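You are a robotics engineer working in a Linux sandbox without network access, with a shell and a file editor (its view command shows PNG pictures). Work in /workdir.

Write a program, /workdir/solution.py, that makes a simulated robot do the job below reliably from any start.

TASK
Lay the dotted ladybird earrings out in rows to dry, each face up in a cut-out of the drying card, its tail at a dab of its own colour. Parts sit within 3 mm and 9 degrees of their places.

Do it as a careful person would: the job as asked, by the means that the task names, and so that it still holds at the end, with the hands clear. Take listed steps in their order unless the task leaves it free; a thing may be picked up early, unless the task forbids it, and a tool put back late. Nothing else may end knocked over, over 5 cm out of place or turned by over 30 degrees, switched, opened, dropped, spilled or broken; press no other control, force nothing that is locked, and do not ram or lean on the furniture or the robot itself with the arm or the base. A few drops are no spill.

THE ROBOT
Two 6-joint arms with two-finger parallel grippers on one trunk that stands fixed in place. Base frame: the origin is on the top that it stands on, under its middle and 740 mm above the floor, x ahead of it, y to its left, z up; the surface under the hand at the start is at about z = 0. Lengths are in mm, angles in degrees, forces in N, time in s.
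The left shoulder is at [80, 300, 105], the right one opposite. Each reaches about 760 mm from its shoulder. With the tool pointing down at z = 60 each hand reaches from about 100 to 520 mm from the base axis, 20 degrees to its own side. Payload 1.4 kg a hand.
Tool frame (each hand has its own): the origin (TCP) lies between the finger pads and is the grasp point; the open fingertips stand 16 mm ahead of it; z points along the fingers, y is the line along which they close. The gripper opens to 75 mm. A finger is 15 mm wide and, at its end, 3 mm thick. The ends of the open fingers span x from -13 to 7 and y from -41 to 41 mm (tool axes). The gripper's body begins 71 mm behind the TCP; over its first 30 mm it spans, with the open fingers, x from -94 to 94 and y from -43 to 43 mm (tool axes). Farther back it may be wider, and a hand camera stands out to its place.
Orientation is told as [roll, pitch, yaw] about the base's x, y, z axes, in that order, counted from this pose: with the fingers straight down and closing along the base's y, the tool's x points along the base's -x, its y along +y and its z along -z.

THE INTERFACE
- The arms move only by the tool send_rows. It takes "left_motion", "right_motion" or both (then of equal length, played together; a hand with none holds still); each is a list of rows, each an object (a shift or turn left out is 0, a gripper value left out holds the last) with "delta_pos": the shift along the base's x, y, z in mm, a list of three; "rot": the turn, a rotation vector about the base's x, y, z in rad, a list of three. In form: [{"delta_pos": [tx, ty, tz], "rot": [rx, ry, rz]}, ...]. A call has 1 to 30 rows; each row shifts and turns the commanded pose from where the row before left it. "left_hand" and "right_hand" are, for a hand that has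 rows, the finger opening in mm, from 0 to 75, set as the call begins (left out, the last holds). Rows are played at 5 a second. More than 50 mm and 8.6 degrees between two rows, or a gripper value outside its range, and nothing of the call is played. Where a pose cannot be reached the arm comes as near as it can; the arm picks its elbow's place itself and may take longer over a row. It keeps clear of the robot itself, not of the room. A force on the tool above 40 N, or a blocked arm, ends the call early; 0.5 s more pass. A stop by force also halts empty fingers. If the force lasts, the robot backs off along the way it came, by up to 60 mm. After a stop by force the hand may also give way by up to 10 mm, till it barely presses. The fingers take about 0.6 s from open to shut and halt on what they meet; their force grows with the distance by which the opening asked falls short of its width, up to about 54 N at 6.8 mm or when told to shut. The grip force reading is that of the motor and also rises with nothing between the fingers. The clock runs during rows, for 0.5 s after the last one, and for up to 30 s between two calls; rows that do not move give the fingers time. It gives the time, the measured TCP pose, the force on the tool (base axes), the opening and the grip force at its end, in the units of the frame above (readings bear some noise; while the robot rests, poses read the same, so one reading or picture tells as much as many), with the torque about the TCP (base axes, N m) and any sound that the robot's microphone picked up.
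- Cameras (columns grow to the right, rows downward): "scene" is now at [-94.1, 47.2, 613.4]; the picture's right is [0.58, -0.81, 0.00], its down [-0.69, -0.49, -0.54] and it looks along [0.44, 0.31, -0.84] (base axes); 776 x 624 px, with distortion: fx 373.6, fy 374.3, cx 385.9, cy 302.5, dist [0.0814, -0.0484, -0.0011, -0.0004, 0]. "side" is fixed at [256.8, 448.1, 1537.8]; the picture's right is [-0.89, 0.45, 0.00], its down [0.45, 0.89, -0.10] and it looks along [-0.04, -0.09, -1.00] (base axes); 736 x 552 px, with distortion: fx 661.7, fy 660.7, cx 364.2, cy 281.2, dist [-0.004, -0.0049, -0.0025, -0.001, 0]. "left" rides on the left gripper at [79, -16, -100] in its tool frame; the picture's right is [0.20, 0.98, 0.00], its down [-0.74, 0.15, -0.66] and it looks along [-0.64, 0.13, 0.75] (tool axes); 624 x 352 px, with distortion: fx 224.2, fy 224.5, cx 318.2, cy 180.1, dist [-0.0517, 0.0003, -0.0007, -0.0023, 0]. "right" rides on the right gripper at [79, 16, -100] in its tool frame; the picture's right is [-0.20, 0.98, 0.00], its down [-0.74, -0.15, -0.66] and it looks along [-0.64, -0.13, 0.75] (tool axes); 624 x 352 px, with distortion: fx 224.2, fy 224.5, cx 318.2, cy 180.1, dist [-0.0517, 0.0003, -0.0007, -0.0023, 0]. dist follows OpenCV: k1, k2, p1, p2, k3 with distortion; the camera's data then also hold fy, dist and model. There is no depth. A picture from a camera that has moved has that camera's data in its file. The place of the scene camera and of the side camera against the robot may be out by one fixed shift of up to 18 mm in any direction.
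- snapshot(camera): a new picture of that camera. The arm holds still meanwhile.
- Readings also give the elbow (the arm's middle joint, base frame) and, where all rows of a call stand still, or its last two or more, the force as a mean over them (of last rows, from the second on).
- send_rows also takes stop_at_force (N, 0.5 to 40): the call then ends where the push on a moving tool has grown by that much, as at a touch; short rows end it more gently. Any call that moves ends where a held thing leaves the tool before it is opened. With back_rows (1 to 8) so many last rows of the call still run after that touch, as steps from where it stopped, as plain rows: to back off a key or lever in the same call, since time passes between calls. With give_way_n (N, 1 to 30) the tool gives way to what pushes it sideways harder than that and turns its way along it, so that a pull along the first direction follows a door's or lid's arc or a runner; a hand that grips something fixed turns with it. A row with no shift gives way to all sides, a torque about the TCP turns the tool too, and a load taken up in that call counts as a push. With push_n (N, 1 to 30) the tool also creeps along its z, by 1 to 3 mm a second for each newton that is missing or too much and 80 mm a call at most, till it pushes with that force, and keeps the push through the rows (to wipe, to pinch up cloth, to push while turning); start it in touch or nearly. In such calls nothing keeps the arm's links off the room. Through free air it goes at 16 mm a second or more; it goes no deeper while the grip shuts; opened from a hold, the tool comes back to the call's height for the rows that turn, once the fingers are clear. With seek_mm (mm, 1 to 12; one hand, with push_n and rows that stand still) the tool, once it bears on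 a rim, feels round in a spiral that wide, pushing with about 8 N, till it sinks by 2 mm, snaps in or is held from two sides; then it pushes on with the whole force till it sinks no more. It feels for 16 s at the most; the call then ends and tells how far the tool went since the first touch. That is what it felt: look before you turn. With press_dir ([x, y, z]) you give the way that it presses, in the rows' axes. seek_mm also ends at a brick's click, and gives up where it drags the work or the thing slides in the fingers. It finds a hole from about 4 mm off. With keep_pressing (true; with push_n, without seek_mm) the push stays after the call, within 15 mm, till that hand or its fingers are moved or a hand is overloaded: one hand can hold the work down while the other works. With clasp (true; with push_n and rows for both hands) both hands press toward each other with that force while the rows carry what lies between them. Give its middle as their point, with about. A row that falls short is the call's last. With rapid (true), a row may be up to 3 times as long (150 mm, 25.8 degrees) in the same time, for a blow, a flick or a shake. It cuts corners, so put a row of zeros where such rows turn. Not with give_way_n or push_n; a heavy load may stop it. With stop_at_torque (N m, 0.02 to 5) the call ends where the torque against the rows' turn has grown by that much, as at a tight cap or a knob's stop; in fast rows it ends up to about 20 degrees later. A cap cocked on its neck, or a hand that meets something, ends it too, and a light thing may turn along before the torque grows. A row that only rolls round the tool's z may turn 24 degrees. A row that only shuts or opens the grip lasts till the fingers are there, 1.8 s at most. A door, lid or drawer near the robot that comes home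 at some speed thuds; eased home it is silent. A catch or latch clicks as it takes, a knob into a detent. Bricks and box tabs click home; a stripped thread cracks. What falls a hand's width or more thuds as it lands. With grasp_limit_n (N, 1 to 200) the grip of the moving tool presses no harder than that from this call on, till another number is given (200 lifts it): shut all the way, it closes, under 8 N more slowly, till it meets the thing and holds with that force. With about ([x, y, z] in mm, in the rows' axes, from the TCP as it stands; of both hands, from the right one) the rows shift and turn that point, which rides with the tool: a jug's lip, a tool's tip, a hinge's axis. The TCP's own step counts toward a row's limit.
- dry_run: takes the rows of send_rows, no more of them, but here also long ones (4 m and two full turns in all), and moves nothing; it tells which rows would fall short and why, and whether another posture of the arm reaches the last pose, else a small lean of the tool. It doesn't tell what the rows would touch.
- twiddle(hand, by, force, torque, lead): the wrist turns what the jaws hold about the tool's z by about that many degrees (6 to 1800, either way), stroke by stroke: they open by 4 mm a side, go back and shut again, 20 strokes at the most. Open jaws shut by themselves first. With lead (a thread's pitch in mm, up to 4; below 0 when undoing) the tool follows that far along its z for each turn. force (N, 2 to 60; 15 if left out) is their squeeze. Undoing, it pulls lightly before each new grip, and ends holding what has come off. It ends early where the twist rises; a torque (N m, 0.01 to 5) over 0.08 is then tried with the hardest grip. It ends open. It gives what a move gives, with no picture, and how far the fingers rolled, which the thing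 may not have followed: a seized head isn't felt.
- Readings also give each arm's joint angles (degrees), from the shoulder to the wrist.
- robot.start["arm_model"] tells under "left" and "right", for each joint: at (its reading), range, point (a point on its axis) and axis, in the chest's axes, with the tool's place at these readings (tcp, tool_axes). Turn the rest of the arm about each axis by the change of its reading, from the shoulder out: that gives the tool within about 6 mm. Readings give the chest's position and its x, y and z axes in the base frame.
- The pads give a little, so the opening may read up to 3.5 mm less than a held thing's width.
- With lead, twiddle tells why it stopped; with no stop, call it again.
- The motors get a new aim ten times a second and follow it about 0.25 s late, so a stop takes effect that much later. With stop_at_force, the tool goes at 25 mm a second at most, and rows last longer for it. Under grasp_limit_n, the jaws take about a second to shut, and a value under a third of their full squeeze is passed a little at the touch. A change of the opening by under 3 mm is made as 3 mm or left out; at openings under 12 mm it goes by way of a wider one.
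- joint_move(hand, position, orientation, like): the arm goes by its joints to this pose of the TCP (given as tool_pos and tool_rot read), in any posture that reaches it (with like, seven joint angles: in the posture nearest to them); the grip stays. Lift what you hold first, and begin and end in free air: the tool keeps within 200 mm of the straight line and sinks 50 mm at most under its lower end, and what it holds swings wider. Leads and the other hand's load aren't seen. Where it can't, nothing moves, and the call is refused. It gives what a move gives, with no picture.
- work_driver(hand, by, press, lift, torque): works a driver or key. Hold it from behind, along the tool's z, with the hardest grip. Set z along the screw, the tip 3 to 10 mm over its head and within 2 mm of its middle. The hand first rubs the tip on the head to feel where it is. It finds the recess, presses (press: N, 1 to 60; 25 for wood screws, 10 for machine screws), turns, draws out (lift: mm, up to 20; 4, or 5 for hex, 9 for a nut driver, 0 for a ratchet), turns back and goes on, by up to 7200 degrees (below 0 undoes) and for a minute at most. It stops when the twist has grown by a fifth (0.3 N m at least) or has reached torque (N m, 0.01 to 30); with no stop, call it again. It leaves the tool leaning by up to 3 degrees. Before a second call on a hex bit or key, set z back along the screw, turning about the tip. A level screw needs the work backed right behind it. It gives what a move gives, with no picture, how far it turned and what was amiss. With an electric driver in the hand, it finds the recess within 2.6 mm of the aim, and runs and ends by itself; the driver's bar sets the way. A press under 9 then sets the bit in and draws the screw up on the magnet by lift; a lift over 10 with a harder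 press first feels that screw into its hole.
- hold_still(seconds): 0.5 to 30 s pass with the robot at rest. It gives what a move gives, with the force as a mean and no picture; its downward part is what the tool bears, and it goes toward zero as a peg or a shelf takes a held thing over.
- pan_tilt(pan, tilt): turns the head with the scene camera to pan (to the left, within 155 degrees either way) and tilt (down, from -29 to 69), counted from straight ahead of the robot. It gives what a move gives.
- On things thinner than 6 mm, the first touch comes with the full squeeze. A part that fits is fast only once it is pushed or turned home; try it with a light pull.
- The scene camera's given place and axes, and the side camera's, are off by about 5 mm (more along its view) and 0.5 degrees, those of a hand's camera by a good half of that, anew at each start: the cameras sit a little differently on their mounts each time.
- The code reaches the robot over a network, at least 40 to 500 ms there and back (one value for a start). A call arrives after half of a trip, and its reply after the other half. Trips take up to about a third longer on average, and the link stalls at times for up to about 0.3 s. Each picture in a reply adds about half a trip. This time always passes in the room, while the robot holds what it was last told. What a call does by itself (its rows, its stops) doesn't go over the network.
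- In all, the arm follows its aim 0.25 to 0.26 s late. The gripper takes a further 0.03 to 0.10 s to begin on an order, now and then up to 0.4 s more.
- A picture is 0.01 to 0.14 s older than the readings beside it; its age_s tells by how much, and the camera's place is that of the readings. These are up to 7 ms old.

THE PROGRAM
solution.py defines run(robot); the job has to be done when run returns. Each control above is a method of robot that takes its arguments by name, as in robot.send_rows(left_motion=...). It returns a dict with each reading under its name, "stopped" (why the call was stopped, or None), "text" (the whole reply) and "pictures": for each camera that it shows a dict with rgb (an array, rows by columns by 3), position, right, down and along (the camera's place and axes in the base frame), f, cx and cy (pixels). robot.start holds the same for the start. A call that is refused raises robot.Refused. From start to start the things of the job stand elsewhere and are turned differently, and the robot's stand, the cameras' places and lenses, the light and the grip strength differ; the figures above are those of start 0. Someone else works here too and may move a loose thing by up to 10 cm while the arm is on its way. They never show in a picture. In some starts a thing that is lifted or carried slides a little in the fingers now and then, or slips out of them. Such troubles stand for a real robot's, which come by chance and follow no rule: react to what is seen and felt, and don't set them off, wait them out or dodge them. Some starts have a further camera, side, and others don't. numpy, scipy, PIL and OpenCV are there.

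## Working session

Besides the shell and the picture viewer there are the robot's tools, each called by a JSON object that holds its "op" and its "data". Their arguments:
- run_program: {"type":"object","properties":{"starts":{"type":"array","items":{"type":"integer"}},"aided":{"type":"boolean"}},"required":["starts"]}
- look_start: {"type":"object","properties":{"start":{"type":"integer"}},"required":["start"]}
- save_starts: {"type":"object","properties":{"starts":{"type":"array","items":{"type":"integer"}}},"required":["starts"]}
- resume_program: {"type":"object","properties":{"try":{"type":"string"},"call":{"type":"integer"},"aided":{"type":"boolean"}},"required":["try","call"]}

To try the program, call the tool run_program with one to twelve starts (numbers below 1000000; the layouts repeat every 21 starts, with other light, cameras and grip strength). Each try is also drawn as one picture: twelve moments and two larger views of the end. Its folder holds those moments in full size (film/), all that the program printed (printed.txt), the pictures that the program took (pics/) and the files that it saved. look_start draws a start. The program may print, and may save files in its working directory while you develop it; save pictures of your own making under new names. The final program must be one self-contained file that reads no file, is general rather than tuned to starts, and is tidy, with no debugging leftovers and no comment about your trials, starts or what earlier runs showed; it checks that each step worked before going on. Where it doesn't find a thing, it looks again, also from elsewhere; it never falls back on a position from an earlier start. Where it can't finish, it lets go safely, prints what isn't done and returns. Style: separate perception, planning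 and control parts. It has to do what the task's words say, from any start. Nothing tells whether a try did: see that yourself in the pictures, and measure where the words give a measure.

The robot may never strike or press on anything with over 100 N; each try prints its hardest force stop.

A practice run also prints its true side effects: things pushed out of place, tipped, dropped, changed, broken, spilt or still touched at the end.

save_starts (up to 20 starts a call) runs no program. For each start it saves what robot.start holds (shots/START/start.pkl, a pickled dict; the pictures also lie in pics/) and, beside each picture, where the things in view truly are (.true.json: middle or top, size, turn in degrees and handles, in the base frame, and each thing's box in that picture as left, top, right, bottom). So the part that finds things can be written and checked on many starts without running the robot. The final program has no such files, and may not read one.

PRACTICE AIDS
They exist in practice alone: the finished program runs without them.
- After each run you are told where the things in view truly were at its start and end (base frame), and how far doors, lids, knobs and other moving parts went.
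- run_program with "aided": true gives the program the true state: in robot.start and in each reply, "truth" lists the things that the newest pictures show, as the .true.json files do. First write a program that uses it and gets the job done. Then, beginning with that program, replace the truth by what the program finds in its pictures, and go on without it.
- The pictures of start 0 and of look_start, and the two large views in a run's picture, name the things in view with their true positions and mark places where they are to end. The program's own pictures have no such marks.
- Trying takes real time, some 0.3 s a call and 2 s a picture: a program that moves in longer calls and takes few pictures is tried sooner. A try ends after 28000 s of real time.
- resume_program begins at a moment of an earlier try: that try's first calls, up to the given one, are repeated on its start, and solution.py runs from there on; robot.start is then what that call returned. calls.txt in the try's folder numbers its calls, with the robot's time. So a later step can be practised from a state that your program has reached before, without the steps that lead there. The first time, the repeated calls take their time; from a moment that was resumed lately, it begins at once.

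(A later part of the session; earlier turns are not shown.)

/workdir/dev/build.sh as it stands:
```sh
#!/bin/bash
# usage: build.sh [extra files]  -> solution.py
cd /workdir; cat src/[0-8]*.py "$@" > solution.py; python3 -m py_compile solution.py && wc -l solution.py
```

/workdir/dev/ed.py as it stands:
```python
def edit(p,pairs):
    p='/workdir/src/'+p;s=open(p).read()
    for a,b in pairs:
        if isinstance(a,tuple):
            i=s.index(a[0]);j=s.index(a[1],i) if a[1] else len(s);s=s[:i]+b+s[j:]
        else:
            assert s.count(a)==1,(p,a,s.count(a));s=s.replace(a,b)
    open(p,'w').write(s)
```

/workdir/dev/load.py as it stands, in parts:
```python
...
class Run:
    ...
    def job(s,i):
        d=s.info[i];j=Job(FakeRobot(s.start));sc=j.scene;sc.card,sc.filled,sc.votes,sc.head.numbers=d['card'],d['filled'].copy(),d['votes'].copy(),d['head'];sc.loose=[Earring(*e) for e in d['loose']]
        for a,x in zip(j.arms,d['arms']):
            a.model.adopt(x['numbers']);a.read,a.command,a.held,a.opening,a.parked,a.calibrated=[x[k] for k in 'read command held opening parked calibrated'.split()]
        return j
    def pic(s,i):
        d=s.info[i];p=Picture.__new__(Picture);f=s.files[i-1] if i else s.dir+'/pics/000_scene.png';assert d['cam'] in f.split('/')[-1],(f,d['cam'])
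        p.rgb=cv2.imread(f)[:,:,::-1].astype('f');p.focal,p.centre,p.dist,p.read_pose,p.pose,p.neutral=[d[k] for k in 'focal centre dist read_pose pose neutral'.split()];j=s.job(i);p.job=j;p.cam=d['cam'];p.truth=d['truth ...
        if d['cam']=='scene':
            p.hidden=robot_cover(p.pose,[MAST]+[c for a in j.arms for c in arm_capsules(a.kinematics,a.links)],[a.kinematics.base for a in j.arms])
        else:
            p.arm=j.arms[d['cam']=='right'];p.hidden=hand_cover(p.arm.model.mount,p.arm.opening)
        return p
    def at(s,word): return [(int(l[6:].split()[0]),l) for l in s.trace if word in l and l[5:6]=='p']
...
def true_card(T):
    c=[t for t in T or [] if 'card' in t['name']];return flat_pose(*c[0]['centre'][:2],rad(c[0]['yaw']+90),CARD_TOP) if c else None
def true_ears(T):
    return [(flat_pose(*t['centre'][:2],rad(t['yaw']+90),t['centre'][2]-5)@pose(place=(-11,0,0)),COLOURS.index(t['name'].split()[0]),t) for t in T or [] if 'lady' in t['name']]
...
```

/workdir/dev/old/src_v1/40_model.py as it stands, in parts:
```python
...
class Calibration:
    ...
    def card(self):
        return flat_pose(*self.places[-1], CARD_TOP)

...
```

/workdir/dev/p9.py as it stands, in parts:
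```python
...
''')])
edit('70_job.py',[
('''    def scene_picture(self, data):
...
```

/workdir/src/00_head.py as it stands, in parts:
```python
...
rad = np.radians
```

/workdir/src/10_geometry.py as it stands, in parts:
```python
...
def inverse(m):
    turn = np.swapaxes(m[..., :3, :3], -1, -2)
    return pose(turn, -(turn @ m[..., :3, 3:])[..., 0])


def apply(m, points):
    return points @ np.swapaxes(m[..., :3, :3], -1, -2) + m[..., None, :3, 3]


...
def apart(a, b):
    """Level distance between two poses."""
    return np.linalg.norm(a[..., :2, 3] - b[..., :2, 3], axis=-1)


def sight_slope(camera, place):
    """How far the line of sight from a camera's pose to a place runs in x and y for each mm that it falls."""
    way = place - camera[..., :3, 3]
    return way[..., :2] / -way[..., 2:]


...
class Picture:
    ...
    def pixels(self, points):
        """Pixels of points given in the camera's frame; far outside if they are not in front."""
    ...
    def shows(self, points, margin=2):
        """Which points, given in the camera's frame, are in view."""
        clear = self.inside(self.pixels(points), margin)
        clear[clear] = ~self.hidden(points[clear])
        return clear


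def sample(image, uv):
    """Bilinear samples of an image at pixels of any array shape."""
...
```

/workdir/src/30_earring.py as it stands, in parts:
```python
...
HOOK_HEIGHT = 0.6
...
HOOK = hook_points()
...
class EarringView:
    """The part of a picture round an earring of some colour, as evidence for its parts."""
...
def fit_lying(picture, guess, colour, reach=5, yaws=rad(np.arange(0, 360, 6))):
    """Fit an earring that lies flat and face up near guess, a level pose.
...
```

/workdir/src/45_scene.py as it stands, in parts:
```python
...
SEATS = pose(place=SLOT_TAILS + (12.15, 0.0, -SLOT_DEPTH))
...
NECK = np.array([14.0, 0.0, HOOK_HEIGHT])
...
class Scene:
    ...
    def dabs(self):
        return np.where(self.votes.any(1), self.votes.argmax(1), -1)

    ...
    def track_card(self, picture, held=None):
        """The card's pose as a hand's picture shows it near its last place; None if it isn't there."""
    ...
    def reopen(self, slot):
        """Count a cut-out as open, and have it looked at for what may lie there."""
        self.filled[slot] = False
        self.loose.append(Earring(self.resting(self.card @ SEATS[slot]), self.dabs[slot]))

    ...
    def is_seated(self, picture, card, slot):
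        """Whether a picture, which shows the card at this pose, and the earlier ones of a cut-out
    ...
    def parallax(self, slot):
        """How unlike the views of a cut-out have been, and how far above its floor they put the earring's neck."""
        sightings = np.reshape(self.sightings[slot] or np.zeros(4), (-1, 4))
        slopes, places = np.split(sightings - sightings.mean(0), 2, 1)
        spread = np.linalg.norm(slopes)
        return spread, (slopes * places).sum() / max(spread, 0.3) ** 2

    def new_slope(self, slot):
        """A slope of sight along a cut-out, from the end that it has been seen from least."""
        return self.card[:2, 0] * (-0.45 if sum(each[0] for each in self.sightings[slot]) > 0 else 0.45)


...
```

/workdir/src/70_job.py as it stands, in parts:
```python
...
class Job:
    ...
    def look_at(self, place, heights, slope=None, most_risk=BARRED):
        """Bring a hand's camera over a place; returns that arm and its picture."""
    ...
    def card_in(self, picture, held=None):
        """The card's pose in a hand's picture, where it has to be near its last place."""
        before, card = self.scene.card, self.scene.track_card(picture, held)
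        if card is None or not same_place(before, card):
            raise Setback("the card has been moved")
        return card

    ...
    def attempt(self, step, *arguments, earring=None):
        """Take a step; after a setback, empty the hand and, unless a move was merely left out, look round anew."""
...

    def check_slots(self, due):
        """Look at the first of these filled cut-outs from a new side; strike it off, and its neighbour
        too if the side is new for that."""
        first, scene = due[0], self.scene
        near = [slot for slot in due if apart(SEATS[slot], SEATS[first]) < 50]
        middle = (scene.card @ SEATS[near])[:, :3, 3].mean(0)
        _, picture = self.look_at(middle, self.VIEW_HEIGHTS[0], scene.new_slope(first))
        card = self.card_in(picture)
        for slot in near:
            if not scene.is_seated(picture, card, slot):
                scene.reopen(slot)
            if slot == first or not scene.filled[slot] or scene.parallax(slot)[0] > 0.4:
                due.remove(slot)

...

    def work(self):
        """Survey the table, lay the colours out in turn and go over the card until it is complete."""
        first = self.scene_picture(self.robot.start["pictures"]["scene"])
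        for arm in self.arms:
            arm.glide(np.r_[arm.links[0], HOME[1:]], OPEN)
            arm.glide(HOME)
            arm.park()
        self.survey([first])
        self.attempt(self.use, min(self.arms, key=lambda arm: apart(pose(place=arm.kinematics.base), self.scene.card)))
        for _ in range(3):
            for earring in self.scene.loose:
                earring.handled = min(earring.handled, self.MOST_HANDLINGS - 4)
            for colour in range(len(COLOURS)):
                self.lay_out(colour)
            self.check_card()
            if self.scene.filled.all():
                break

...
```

View /workdir/dev/a.png

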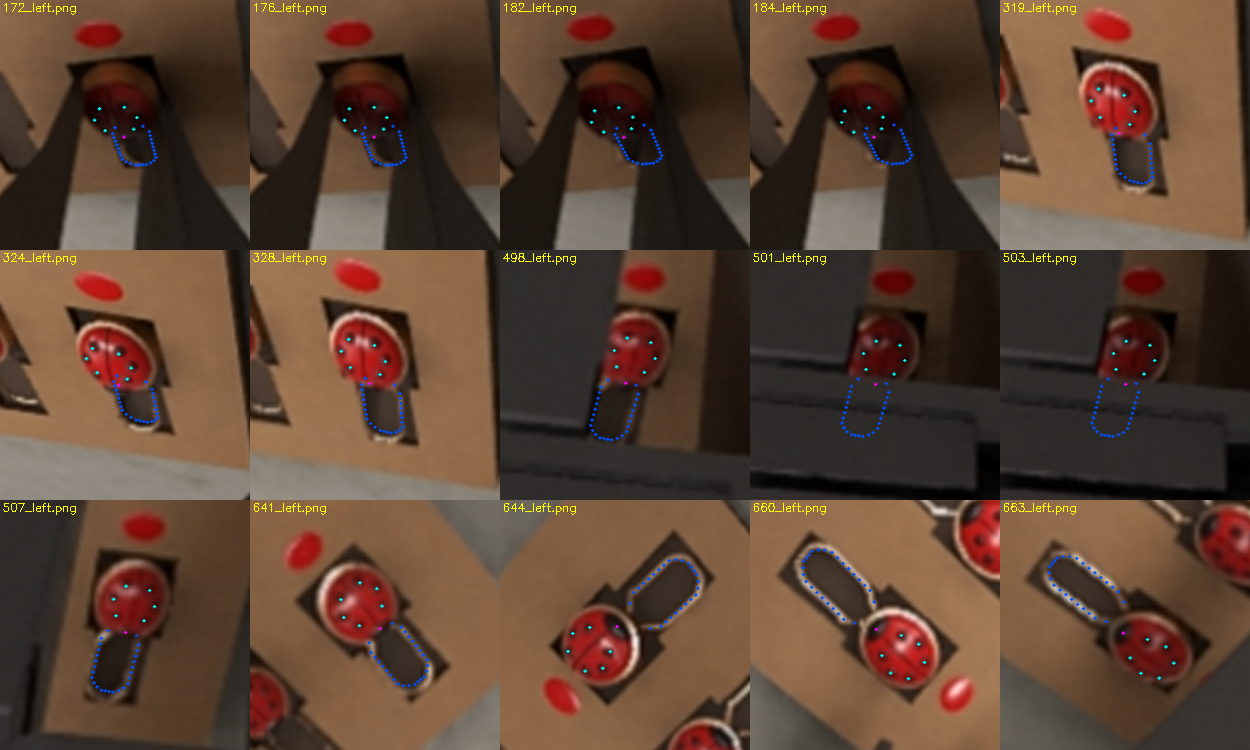

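```bash
cd /workdir; cat > dev/k22.py <<'EOF'
exec(open('/workdir/dev/load.py').read())
import multiprocessing as mp
END=np.array([32.0,0,HOOK_HEIGHT])
def hook_end(p,seen,colour):
    v=EarringView(p,seen,colour); pts=HOOK[HOOK[:,0]>24]
    sh=np.mgrid[-3.5:3.6:.2,-2:2.1:.2,0:1].reshape(3,-1).T
    uv=(p.pixels(apply(seen,pts+sh[:,None]))-v.corner+.5)*v.ZOOM-.5
    s=sample(v.wire,uv).mean(1); return sh[s.argmax()],s.max(),p.shows(apply(seen,pts)).mean()
def one(name):
    try: R=Run(name)
    except Exception: return []
    out=[]
    for i,l in R.at('is_seated ->'):
        try: p=R.pic(i)
        except Exception: continue
        if 'slot' not in l or not p.truth: continue
        slot=int(l.split('slot ')[1].split()[0]); sc=p.job.scene; card=sc.track_card(p)
        if card is None: continue
        seat=card@SEATS[slot]; e=fit_lying(p,seat,sc.dabs[slot],4,rad(np.arange(-10,11,5)))
        tc=true_card(p.truth)
        if e is None or tc is None: continue
        T=[t for m,c,t in true_ears(p.truth) if apart(m,tc@SEATS[slot])<6]
        if not T: continue
        cam=inverse(seat)@p.pose; ly=cam@e.seen; sh,s,vis=hook_end(p,e.seen,sc.dabs[slot])
        out.append((name,i,slot,T[0]['centre'][2],*sight_slope(cam,NECK),*apply(ly,NECK[None])[0,:2],*sight_slope(cam,END),*apply(ly,(END+sh)[None])[0,:2],*sh[:2],s,vis))
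    return out
if __name__=='__main__':
    names=[d.split('/')[-1] for d in sorted(glob.glob('/workdir/runs/02[23]_*'))]
    with mp.Pool(2) as P: out=sum(P.map(one,names,1),[])
    pickle.dump(out,open('/tmp/tips.pkl','wb')); print(len(out),sum(o[3]>13.5 for o in out))
    for o in out:
        if o[3]>13.5: print(o[:4],np.array(o[4:]))
    A=np.array([o[3:] for o in out]); g=A[A[:,0]<13.5]
    for lo,hi in((-1,-.2),(-.2,.3),(.3,.7),(.7,1),(1,2)):
        k=g[(g[:,5]>lo)&(g[:,5]<=hi)]
        if len(k): print(lo,hi,len(k),'shift x',np.percentile(k[:,9],[0,2,16,50,84,98,100]),'score',np.percentile(k[:,11],[2,50]))
EOF
OMP_NUM_THREADS=1 timeout 570 python3 dev/k22.py
```

```text
360 12
('023_start23', 25, 13, 15.0) [ 0.71 -0.31 14.25 -1.05  0.84 -0.31 33.12 -2.22  0.9   0.    0.72  1.  ]
('023_start23', 69, 15, 15.0) [ 0.61 -0.16 13.8  -0.85  0.72 -0.16 32.48 -1.69  0.7   0.    0.69  1.  ]
('023_start23', 249, 13, 15.0) [ 0.61 -0.08 14.28 -0.81  0.72 -0.08 33.95 -1.92  1.7   0.    0.57  0.64]
('023_start23', 250, 13, 15.0) [-0.29  0.12 13.18 -0.57 -0.19  0.12 31.85 -1.52  0.7   0.    0.71  1.  ]
('023_start23', 251, 15, 15.0) [ 0.6  -0.08 14.   -0.89  0.71 -0.08 33.69 -1.68  1.7   0.    0.54  0.64]
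('023_start23', 252, 15, 15.0) [-0.3   0.03 12.94 -0.74 -0.2   0.03 31.62 -1.51  0.7  -0.2   0.76  1.  ]
('023_start23', 253, 13, 15.0) [-0.06  0.27 13.34 -0.48  0.04  0.27 32.42 -1.39  1.1   0.2   0.69  1.  ]
('023_start23', 266, 15, 15.0) [ 0.58 -0.15 14.35 -0.98  0.69 -0.15 32.84 -1.53  0.5   0.    0.73  1.  ]
('023_start33', 53, 0, 15.0) [ 0.99 -0.34 13.68 -1.09  1.13 -0.34 32.13 -2.38  0.5   0.    0.91  1.  ]
('023_start33', 54, 0, 15.0) [ 0.21 -0.26 13.18 -0.45  0.31 -0.26 29.89 -0.46 -1.3   0.6   0.82  0.5 ]
('023_start33', 190, 0, 15.0) [-0.44  0.12 12.36 -0.16 -0.34  0.12 32.44 -1.    2.1   0.    0.82  0.93]
('023_start33', 199, 0, 15.0) [ 0.11 -0.3  12.87 -1.4   0.2  -0.3  30.29 -3.01 -0.5   0.    0.97  0.79]
-1 -0.2 99 shift x [-1.5 -1.1  0.3  0.5  0.7  0.7  1.5] score [0.26 0.71]
-0.2 0.3 82 shift x [-1.1  -0.33  0.3   0.3   0.5   0.5   0.5 ] score [0.33 0.82]
0.3 0.7 79 shift x [-3.5  -2.85 -0.1   0.1   2.1   2.9   3.5 ] score [0.22 0.75]
0.7 1 78 shift x [-1.1  -0.59 -0.3   0.    2.84  3.1   3.1 ] score [0.34 0.71]
1 2 10 shift x [-0.7  -0.23  1.99  2.6   3.32  3.5   3.5 ] score [0.32 0.87]
```

```bash
cd /workdir; cat > dev/p10.py <<'EOF'
import sys; sys.path.insert(0,'/workdir/dev')
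from ed import edit
edit('70_job.py',[
(('    def check_slots(self, due):','    def work(self):'),
'''    def check_slots(self, slot, due):
        """Look at a filled cut-out and its due neighbours from a new side; strike off those that prove
        open or have now been seen from two sides."""
        scene = self.scene
        near = [other for other in due if apart(SEATS[other], SEATS[slot]) < 50]
        middle = (scene.card @ SEATS[near])[:, :3, 3].mean(0)
        _, picture = self.look_at(middle, self.VIEW_HEIGHTS[0], scene.new_slope(slot))
        card = self.card_in(picture)
        for other in near:
            if not scene.is_seated(picture, card, other):
                scene.reopen(other)
            if not scene.filled[other] or scene.parallax(other)[0] > 0.4:
                due.remove(other)

    def check_card(self):
        """Look again at every filled cut-out; only views from two sides show a hook that rests on the edge."""
        due = list(np.flatnonzero(self.scene.filled))
        for slot in np.repeat(due, 3):
            if slot in due:
                self.attempt(self.check_slots, slot, due)

'''),
])
EOF
python3 dev/p10.py; dev/build.sh; python3 dev/lint.py | head -3; dev/build.sh dev/trace.py
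```

```text
2219 solution.py
unused run 2211
[('route', 39)]
no doc ['EarringFit', '__init__', '__init__', '__init__', 'hidden', '__init__', 'hidden', '__init__', '__init__', '__init__', 'park', 'carry_out', 'judge', 'aim']
2327 solution.py
```

{"op": "run_program", "data": {"starts": [96,117,107,120]}}

```text
start 96: the program ran to its end; ended at 1012 s after 645 calls; force stops 0; side effects: none; picture: runs/026_start96/film.png
truly, at the start (base frame, mm): drying card middle [234.0, 198.0, 6.0], turned -90.0 degrees; red ladybird earring middle [157.0, -47.0, 5.0], turned 103.0 degrees; red ladybird earring middle [43.0, -139.0, 5.0], turned -165.0 degrees; yellow ladybird earring middle [280.0, 561.0, 5.0], turned -1.0 degrees; yellow ladybird earring middle [103.0, 424.0, 5.0], turned 81.0 degrees; green ladybird earring middle [-38.0, 142.0, 5.0], turned -141.0 degrees; green ladybird earring middle [120.0, 542.0, 5.0], turned -95.0 degrees; white ladybird earring middle [365.0, 52.0, 5.0], turned -56.0 degrees; white ladybird earring middle [460.0, 484.0, 5.0], turned -111.0 degrees; green ladybird earring middle [365.0, -118.0, 5.0], turned -108.0 degrees; green ladybird earring middle [-53.0, 415.0, 5.0], turned -51.0 degrees; white ladybird earring middle [249.0, -74.0, 5.0], turned -115.0 degrees; white ladybird earring middle [325.0, 448.0, 5.0], turned -72.0 degrees; red ladybird earring middle [252.0, -123.0, 5.0], turned -84.0 degrees; red ladybird earring middle [235.0, -18.0, 5.0], turned -127.0 degrees; yellow ladybird earring middle [363.0, 387.0, 5.0], turned -102.0 degrees
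truly, at the end (base frame, mm): drying card middle [234.0, 198.0, 6.0], turned -90.0 degrees; red ladybird earring middle [203.0, 144.0, 13.0], turned -90.0 degrees; red ladybird earring middle [283.0, 324.0, 13.0], turned -90.0 degrees; yellow ladybird earring middle [282.0, 216.0, 13.0], turned -90.0 degrees; yellow ladybird earring middle [203.0, 108.0, 13.0], turned -92.0 degrees; green ladybird earring middle [281.0, 180.0, 13.0], turned -88.0 degrees; green ladybird earring middle [205.0, 288.0, 13.0], turned -90.0 degrees; white ladybird earring middle [281.0, 71.0, 13.0], turned -90.0 degrees; white ladybird earring middle [204.0, 252.0, 13.0], turned -91.0 degrees; green ladybird earring middle [205.0, 324.0, 13.0], turned -91.0 degrees; green ladybird earring middle [281.0, 144.0, 13.0], turned -91.0 degrees; white ladybird earring middle [281.0, 108.0, 13.0], turned -90.0 degrees; white ladybird earring middle [203.0, 216.0, 13.0], turned -91.0 degrees; red ladybird earring middle [282.0, 288.0, 13.0], turned -90.0 degrees; red ladybird earring middle [203.0, 180.0, 13.0], turned -90.0 degrees; yellow ladybird earring middle [281.0, 252.0, 13.0], turned -90.0 degrees
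All earrings lie in their cut-outs.
calls 645 pics 193 real 686 s cpu 53 {'pick': 21, 'drag': 0, 'seat': 18, 'put_down': 3, 'empty_hand': 2, 'search': 0, 'calibrate': 1}

start 117: the program ran to its end; ended at 1432 s after 872 calls; force stops 0; side effects: none; picture: runs/026_start117/film.png
truly, at the start (base frame, mm): drying card middle [234.0, 198.0, 6.0], turned -90.0 degrees; red ladybird earring middle [157.0, -47.0, 5.0], turned 103.0 degrees; red ladybird earring middle [43.0, -139.0, 5.0], turned -165.0 degrees; yellow ladybird earring middle [280.0, 561.0, 5.0], turned -1.0 degrees; yellow ladybird earring middle [103.0, 424.0, 5.0], turned 81.0 degrees; green ladybird earring middle [-38.0, 142.0, 5.0], turned -141.0 degrees; green ladybird earring middle [120.0, 542.0, 5.0], turned -95.0 degrees; white ladybird earring middle [365.0, 52.0, 5.0], turned -56.0 degrees; white ladybird earring middle [460.0, 484.0, 5.0], turned -111.0 degrees; green ladybird earring middle [365.0, -118.0, 5.0], turned -108.0 degrees; green ladybird earring middle [-53.0, 415.0, 5.0], turned -51.0 degrees; white ladybird earring middle [249.0, -74.0, 5.0], turned -115.0 degrees; white ladybird earring middle [325.0, 448.0, 5.0], turned -72.0 degrees; red ladybird earring middle [252.0, -123.0, 5.0], turned -84.0 degrees; red ladybird earring middle [235.0, -18.0, 5.0], turned -127.0 degrees; yellow ladybird earring middle [363.0, 387.0, 5.0], turned -102.0 degrees
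truly, at the end (base frame, mm): drying card middle [243.0, 227.0, 6.0], turned -91.0 degrees; red ladybird earring middle [212.0, 174.0, 13.0], turned -90.0 degrees; red ladybird earring middle [292.0, 316.0, 13.0], turned -90.0 degrees; yellow ladybird earring middle [211.0, 101.0, 13.0], turned -90.0 degrees; yellow ladybird earring middle [291.0, 244.0, 13.0], turned -90.0 degrees; green ladybird earring middle [290.0, 173.0, 13.0], turned -91.0 degrees; green ladybird earring middle [215.0, 353.0, 13.0], turned -91.0 degrees; white ladybird earring middle [289.0, 100.0, 13.0], turned -91.0 degrees; white ladybird earring middle [214.0, 281.0, 13.0], turned -91.0 degrees; green ladybird earring middle [215.0, 317.0, 13.0], turned -90.0 degrees; green ladybird earring middle [292.0, 209.0, 13.0], turned -91.0 degrees; white ladybird earring middle [213.0, 245.0, 13.0], turned -91.0 degrees; white ladybird earring middle [290.0, 136.0, 13.0], turned -91.0 degrees; red ladybird earring middle [293.0, 352.0, 13.0], turned -90.0 degrees; red ladybird earring middle [213.0, 209.0, 13.0], turned -91.0 degrees; yellow ladybird earring middle [212.0, 137.0, 13.0], turned -90.0 degrees
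All earrings lie in their cut-outs.
calls 872 pics 245 real 978 s cpu 94 {'pick': 24, 'drag': 0, 'seat': 18, 'put_down': 6, 'empty_hand': 2, 'search': 1, 'calibrate': 3}

start 107: the program ran to its end; ended at 1446 s after 820 calls; force stops 0; side effects: none; picture: runs/026_start107/film.png
truly, at the start (base frame, mm): drying card middle [276.0, 6.0, 6.0], turned -87.0 degrees; red ladybird earring middle [281.0, -232.0, 5.0], turned -156.0 degrees; red ladybird earring middle [201.0, -222.0, 5.0], turned -40.0 degrees; yellow ladybird earring middle [314.0, 313.0, 5.0], turned -143.0 degrees; yellow ladybird earring middle [187.0, 252.0, 5.0], turned -157.0 degrees; green ladybird earring middle [91.0, -131.0, 5.0], turned -41.0 degrees; green ladybird earring middle [295.0, 420.0, 5.0], turned 77.0 degrees; white ladybird earring middle [429.0, -121.0, 5.0], turned -32.0 degrees; white ladybird earring middle [418.0, 248.0, 5.0], turned -78.0 degrees; green ladybird earring middle [476.0, -268.0, 5.0], turned -116.0 degrees; green ladybird earring middle [-29.0, 129.0, 5.0], turned 21.0 degrees; white ladybird earring middle [372.0, -310.0, 5.0], turned -89.0 degrees; white ladybird earring middle [338.0, 230.0, 5.0], turned 7.0 degrees; red ladybird earring middle [195.0, -295.0, 5.0], turned -110.0 degrees; red ladybird earring middle [388.0, -233.0, 5.0], turned 36.0 degrees; yellow ladybird earring middle [436.0, 31.0, 5.0], turned 144.0 degrees
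truly, at the end (base frame, mm): drying card middle [276.0, 6.0, 6.0], turned -87.0 degrees; red ladybird earring middle [320.0, 98.0, 13.0], turned -87.0 degrees; red ladybird earring middle [246.0, -14.0, 13.0], turned -87.0 degrees; yellow ladybird earring middle [250.0, -86.0, 13.0], turned -87.0 degrees; yellow ladybird earring middle [322.0, 62.0, 13.0], turned -87.0 degrees; green ladybird earring middle [327.0, -45.0, 13.0], turned -87.0 degrees; green ladybird earring middle [241.0, 95.0, 13.0], turned -88.0 degrees; white ladybird earring middle [243.0, 59.0, 13.0], turned -87.0 degrees; white ladybird earring middle [331.0, -117.0, 13.0], turned -84.0 degrees; green ladybird earring middle [325.0, -9.0, 13.0], turned -86.0 degrees; green ladybird earring middle [240.0, 131.0, 13.0], turned -87.0 degrees; white ladybird earring middle [245.0, 23.0, 13.0], turned -87.0 degrees; white ladybird earring middle [329.0, -81.0, 13.0], turned -87.0 degrees; red ladybird earring middle [248.0, -49.0, 13.0], turned -88.0 degrees; red ladybird earring middle [318.0, 134.0, 13.0], turned -87.0 degrees; yellow ladybird earring middle [252.0, -121.0, 13.0], turned -88.0 degrees
All earrings lie in their cut-outs.
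calls 820 pics 256 real 979 s cpu 73 {'pick': 20, 'drag': 0, 'seat': 17, 'put_down': 3, 'empty_hand': 0, 'search': 0, 'calibrate': 2}

start 120: the program ran to its end; ended at 1320 s after 754 calls; force stops 0; side effects: none; picture: runs/026_start120/film.png
truly, at the start (base frame, mm): drying card middle [261.0, -48.0, 6.0], turned -90.0 degrees; red ladybird earring middle [395.0, -128.0, 5.0], turned -111.0 degrees; red ladybird earring middle [258.0, -254.0, 5.0], turned -127.0 degrees; yellow ladybird earring middle [340.0, 256.0, 5.0], turned -130.0 degrees; yellow ladybird earring middle [169.0, 320.0, 5.0], turned -61.0 degrees; green ladybird earring middle [156.0, -342.0, 5.0], turned -75.0 degrees; green ladybird earring middle [293.0, 331.0, 5.0], turned 150.0 degrees; white ladybird earring middle [412.0, -201.0, 5.0], turned -8.0 degrees; white ladybird earring middle [445.0, 325.0, 5.0], turned 137.0 degrees; green ladybird earring middle [347.0, -317.0, 5.0], turned -6.0 degrees; green ladybird earring middle [141.0, 76.0, 5.0], turned -156.0 degrees; white ladybird earring middle [402.0, -337.0, 5.0], turned -106.0 degrees; white ladybird earring middle [385.0, 207.0, 5.0], turned -89.0 degrees; red ladybird earring middle [238.0, -339.0, 5.0], turned -70.0 degrees; red ladybird earring middle [345.0, -260.0, 5.0], turned -121.0 degrees; yellow ladybird earring middle [445.0, 93.0, 5.0], turned -174.0 degrees
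truly, at the end (base frame, mm): drying card middle [261.0, -48.0, 6.0], turned -90.0 degrees; red ladybird earring middle [310.0, 78.0, 13.0], turned -89.0 degrees; red ladybird earring middle [231.0, -65.0, 13.0], turned -91.0 degrees; yellow ladybird earring middle [309.0, -30.0, 13.0], turned -90.0 degrees; yellow ladybird earring middle [309.0, 6.0, 13.0], turned -91.0 degrees; green ladybird earring middle [308.0, -66.0, 13.0], turned -90.0 degrees; green ladybird earring middle [232.0, 43.0, 13.0], turned -91.0 degrees; white ladybird earring middle [230.0, -29.0, 13.0], turned -89.0 degrees; white ladybird earring middle [308.0, -138.0, 13.0], turned -90.0 degrees; green ladybird earring middle [308.0, -102.0, 13.0], turned -91.0 degrees; green ladybird earring middle [232.0, 79.0, 13.0], turned -90.0 degrees; white ladybird earring middle [307.0, -174.0, 13.0], turned -90.0 degrees; white ladybird earring middle [231.0, 7.0, 13.0], turned -89.0 degrees; red ladybird earring middle [230.0, -101.0, 13.0], turned -91.0 degrees; red ladybird earring middle [309.0, 41.0, 13.0], turned -90.0 degrees; yellow ladybird earring middle [229.0, -137.0, 13.0], turned -91.0 degrees
All earrings lie in their cut-outs.
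calls 754 pics 220 real 883 s cpu 73 {'pick': 19, 'drag': 2, 'seat': 16, 'put_down': 3, 'empty_hand': 0, 'search': 1, 'calibrate': 2}
```

```bash
cd /workdir; python3 - <<'EOF'
import re,glob
for f in sorted(glob.glob('runs/026_*/trace.txt')):
    last={}
    for m in re.finditer(r'is_seated -> (\w+) slot (\d+) par (\S+) (\S+)',open(f).read()): last[int(m[2])]=(m[1],float(m[3]),float(m[4]))
    print(f,len(last),'all true',all(v[0]=='True' for v in last.values()),'least spread',min(v[1] for v in last.values()),'most height',max(v[2] for v in last.values()))
EOF
for s in 96 117 107 120; do echo "== $s"; grep "! \|REPLY\|SOUND\|is_seated -> False" runs/026_start$s/trace.txt | cut -c1-150; done; echo; grep " card (\|calibrate" runs/026_start117/trace.txt | cut -c1-60 | head -12
```

```text
runs/026_start107/trace.txt 16 all true True least spread 0.51 most height 0.43
runs/026_start117/trace.txt 16 all true True least spread 0.58 most height 0.45
runs/026_start120/trace.txt 16 all true True least spread 0.45 most height 0.43
runs/026_start96/trace.txt 16 all true True least spread 0.49 most height 0.54
== 96
 124 p 36   215s    REPLY dry_run left hand would fall short: row 9 (row 9: the arm would meet the robot's body; short by 4.0 mm and 0.0 degrees; anot
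 124 p 36   215s    ! pick Unreachable('the arm would fall short')
 266 p 83   418s    ! seat Setback('the earring has slid in the fingers')
== 117
 166 p 48   286s    REPLY send_rows (None, ['left_ft_force: [0.3, -2.0, 2.6]', 'left_finger_force: 0.1', "left hand out of reach, approached as far as
 166 p 48   286s    ! pick Halted('the arm fell short')
 197 p 56   350s    ! seat Setback('the earring has slid in the fingers')
== 107
 534 p168   948s    is_seated -> False slot 4 par 0.00 0.00 []
 537 p169   952s    is_seated -> False slot 4 par 0.00 0.00 [[ 0.48 -0.3  12.36 -0.94]]
== 120

  14 p  3    30s   card (224 197 10 -0°) dabs rryyggww?gwwrr
  14 p  3    30s  calibrate left
  57 p 16   107s    card (233 225 10 -1°) dabs rryyggwwggwwr
  57 p 16   107s  calibrate left
 100 p 29   184s    card (233 225 10 -1°) dabs rryyggwwggwwr
 178 p 51   310s    card (234 225 10 -1°) dabs rryyggwwggwwr
 223 p 62   392s    card (234 225 10 -1°) dabs rryyggwwggwwr
 382 p107   639s     card (233 223 10 -1°) dabs rryyggwwggww
 382 p107   639s    calibrate right
 428 p121   718s      card (233 223 10 -1°) dabs rryyggwwggw
 443 p125   746s     card (233 223 10 -1°) dabs rryyggwwggww
 635 p179  1044s     card (233 226 10 -1°) dabs rryyggwwggww
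```

```bash
cd /workdir; dev/build.sh; python3 dev/lint.py | grep -v "no doc"; grep -c "development only" solution.py; cp solution.py dev/old/solution_027.py; md5sum solution.py
```

```text
2219 solution.py
unused run 2211
[('route', 39)]
['    def reopen(self, slot):', '            self.scene.reopen(slot)', '                scene.reopen(other)']
0
332bda341295d13026ed41fa693fcdb5  solution.py
```

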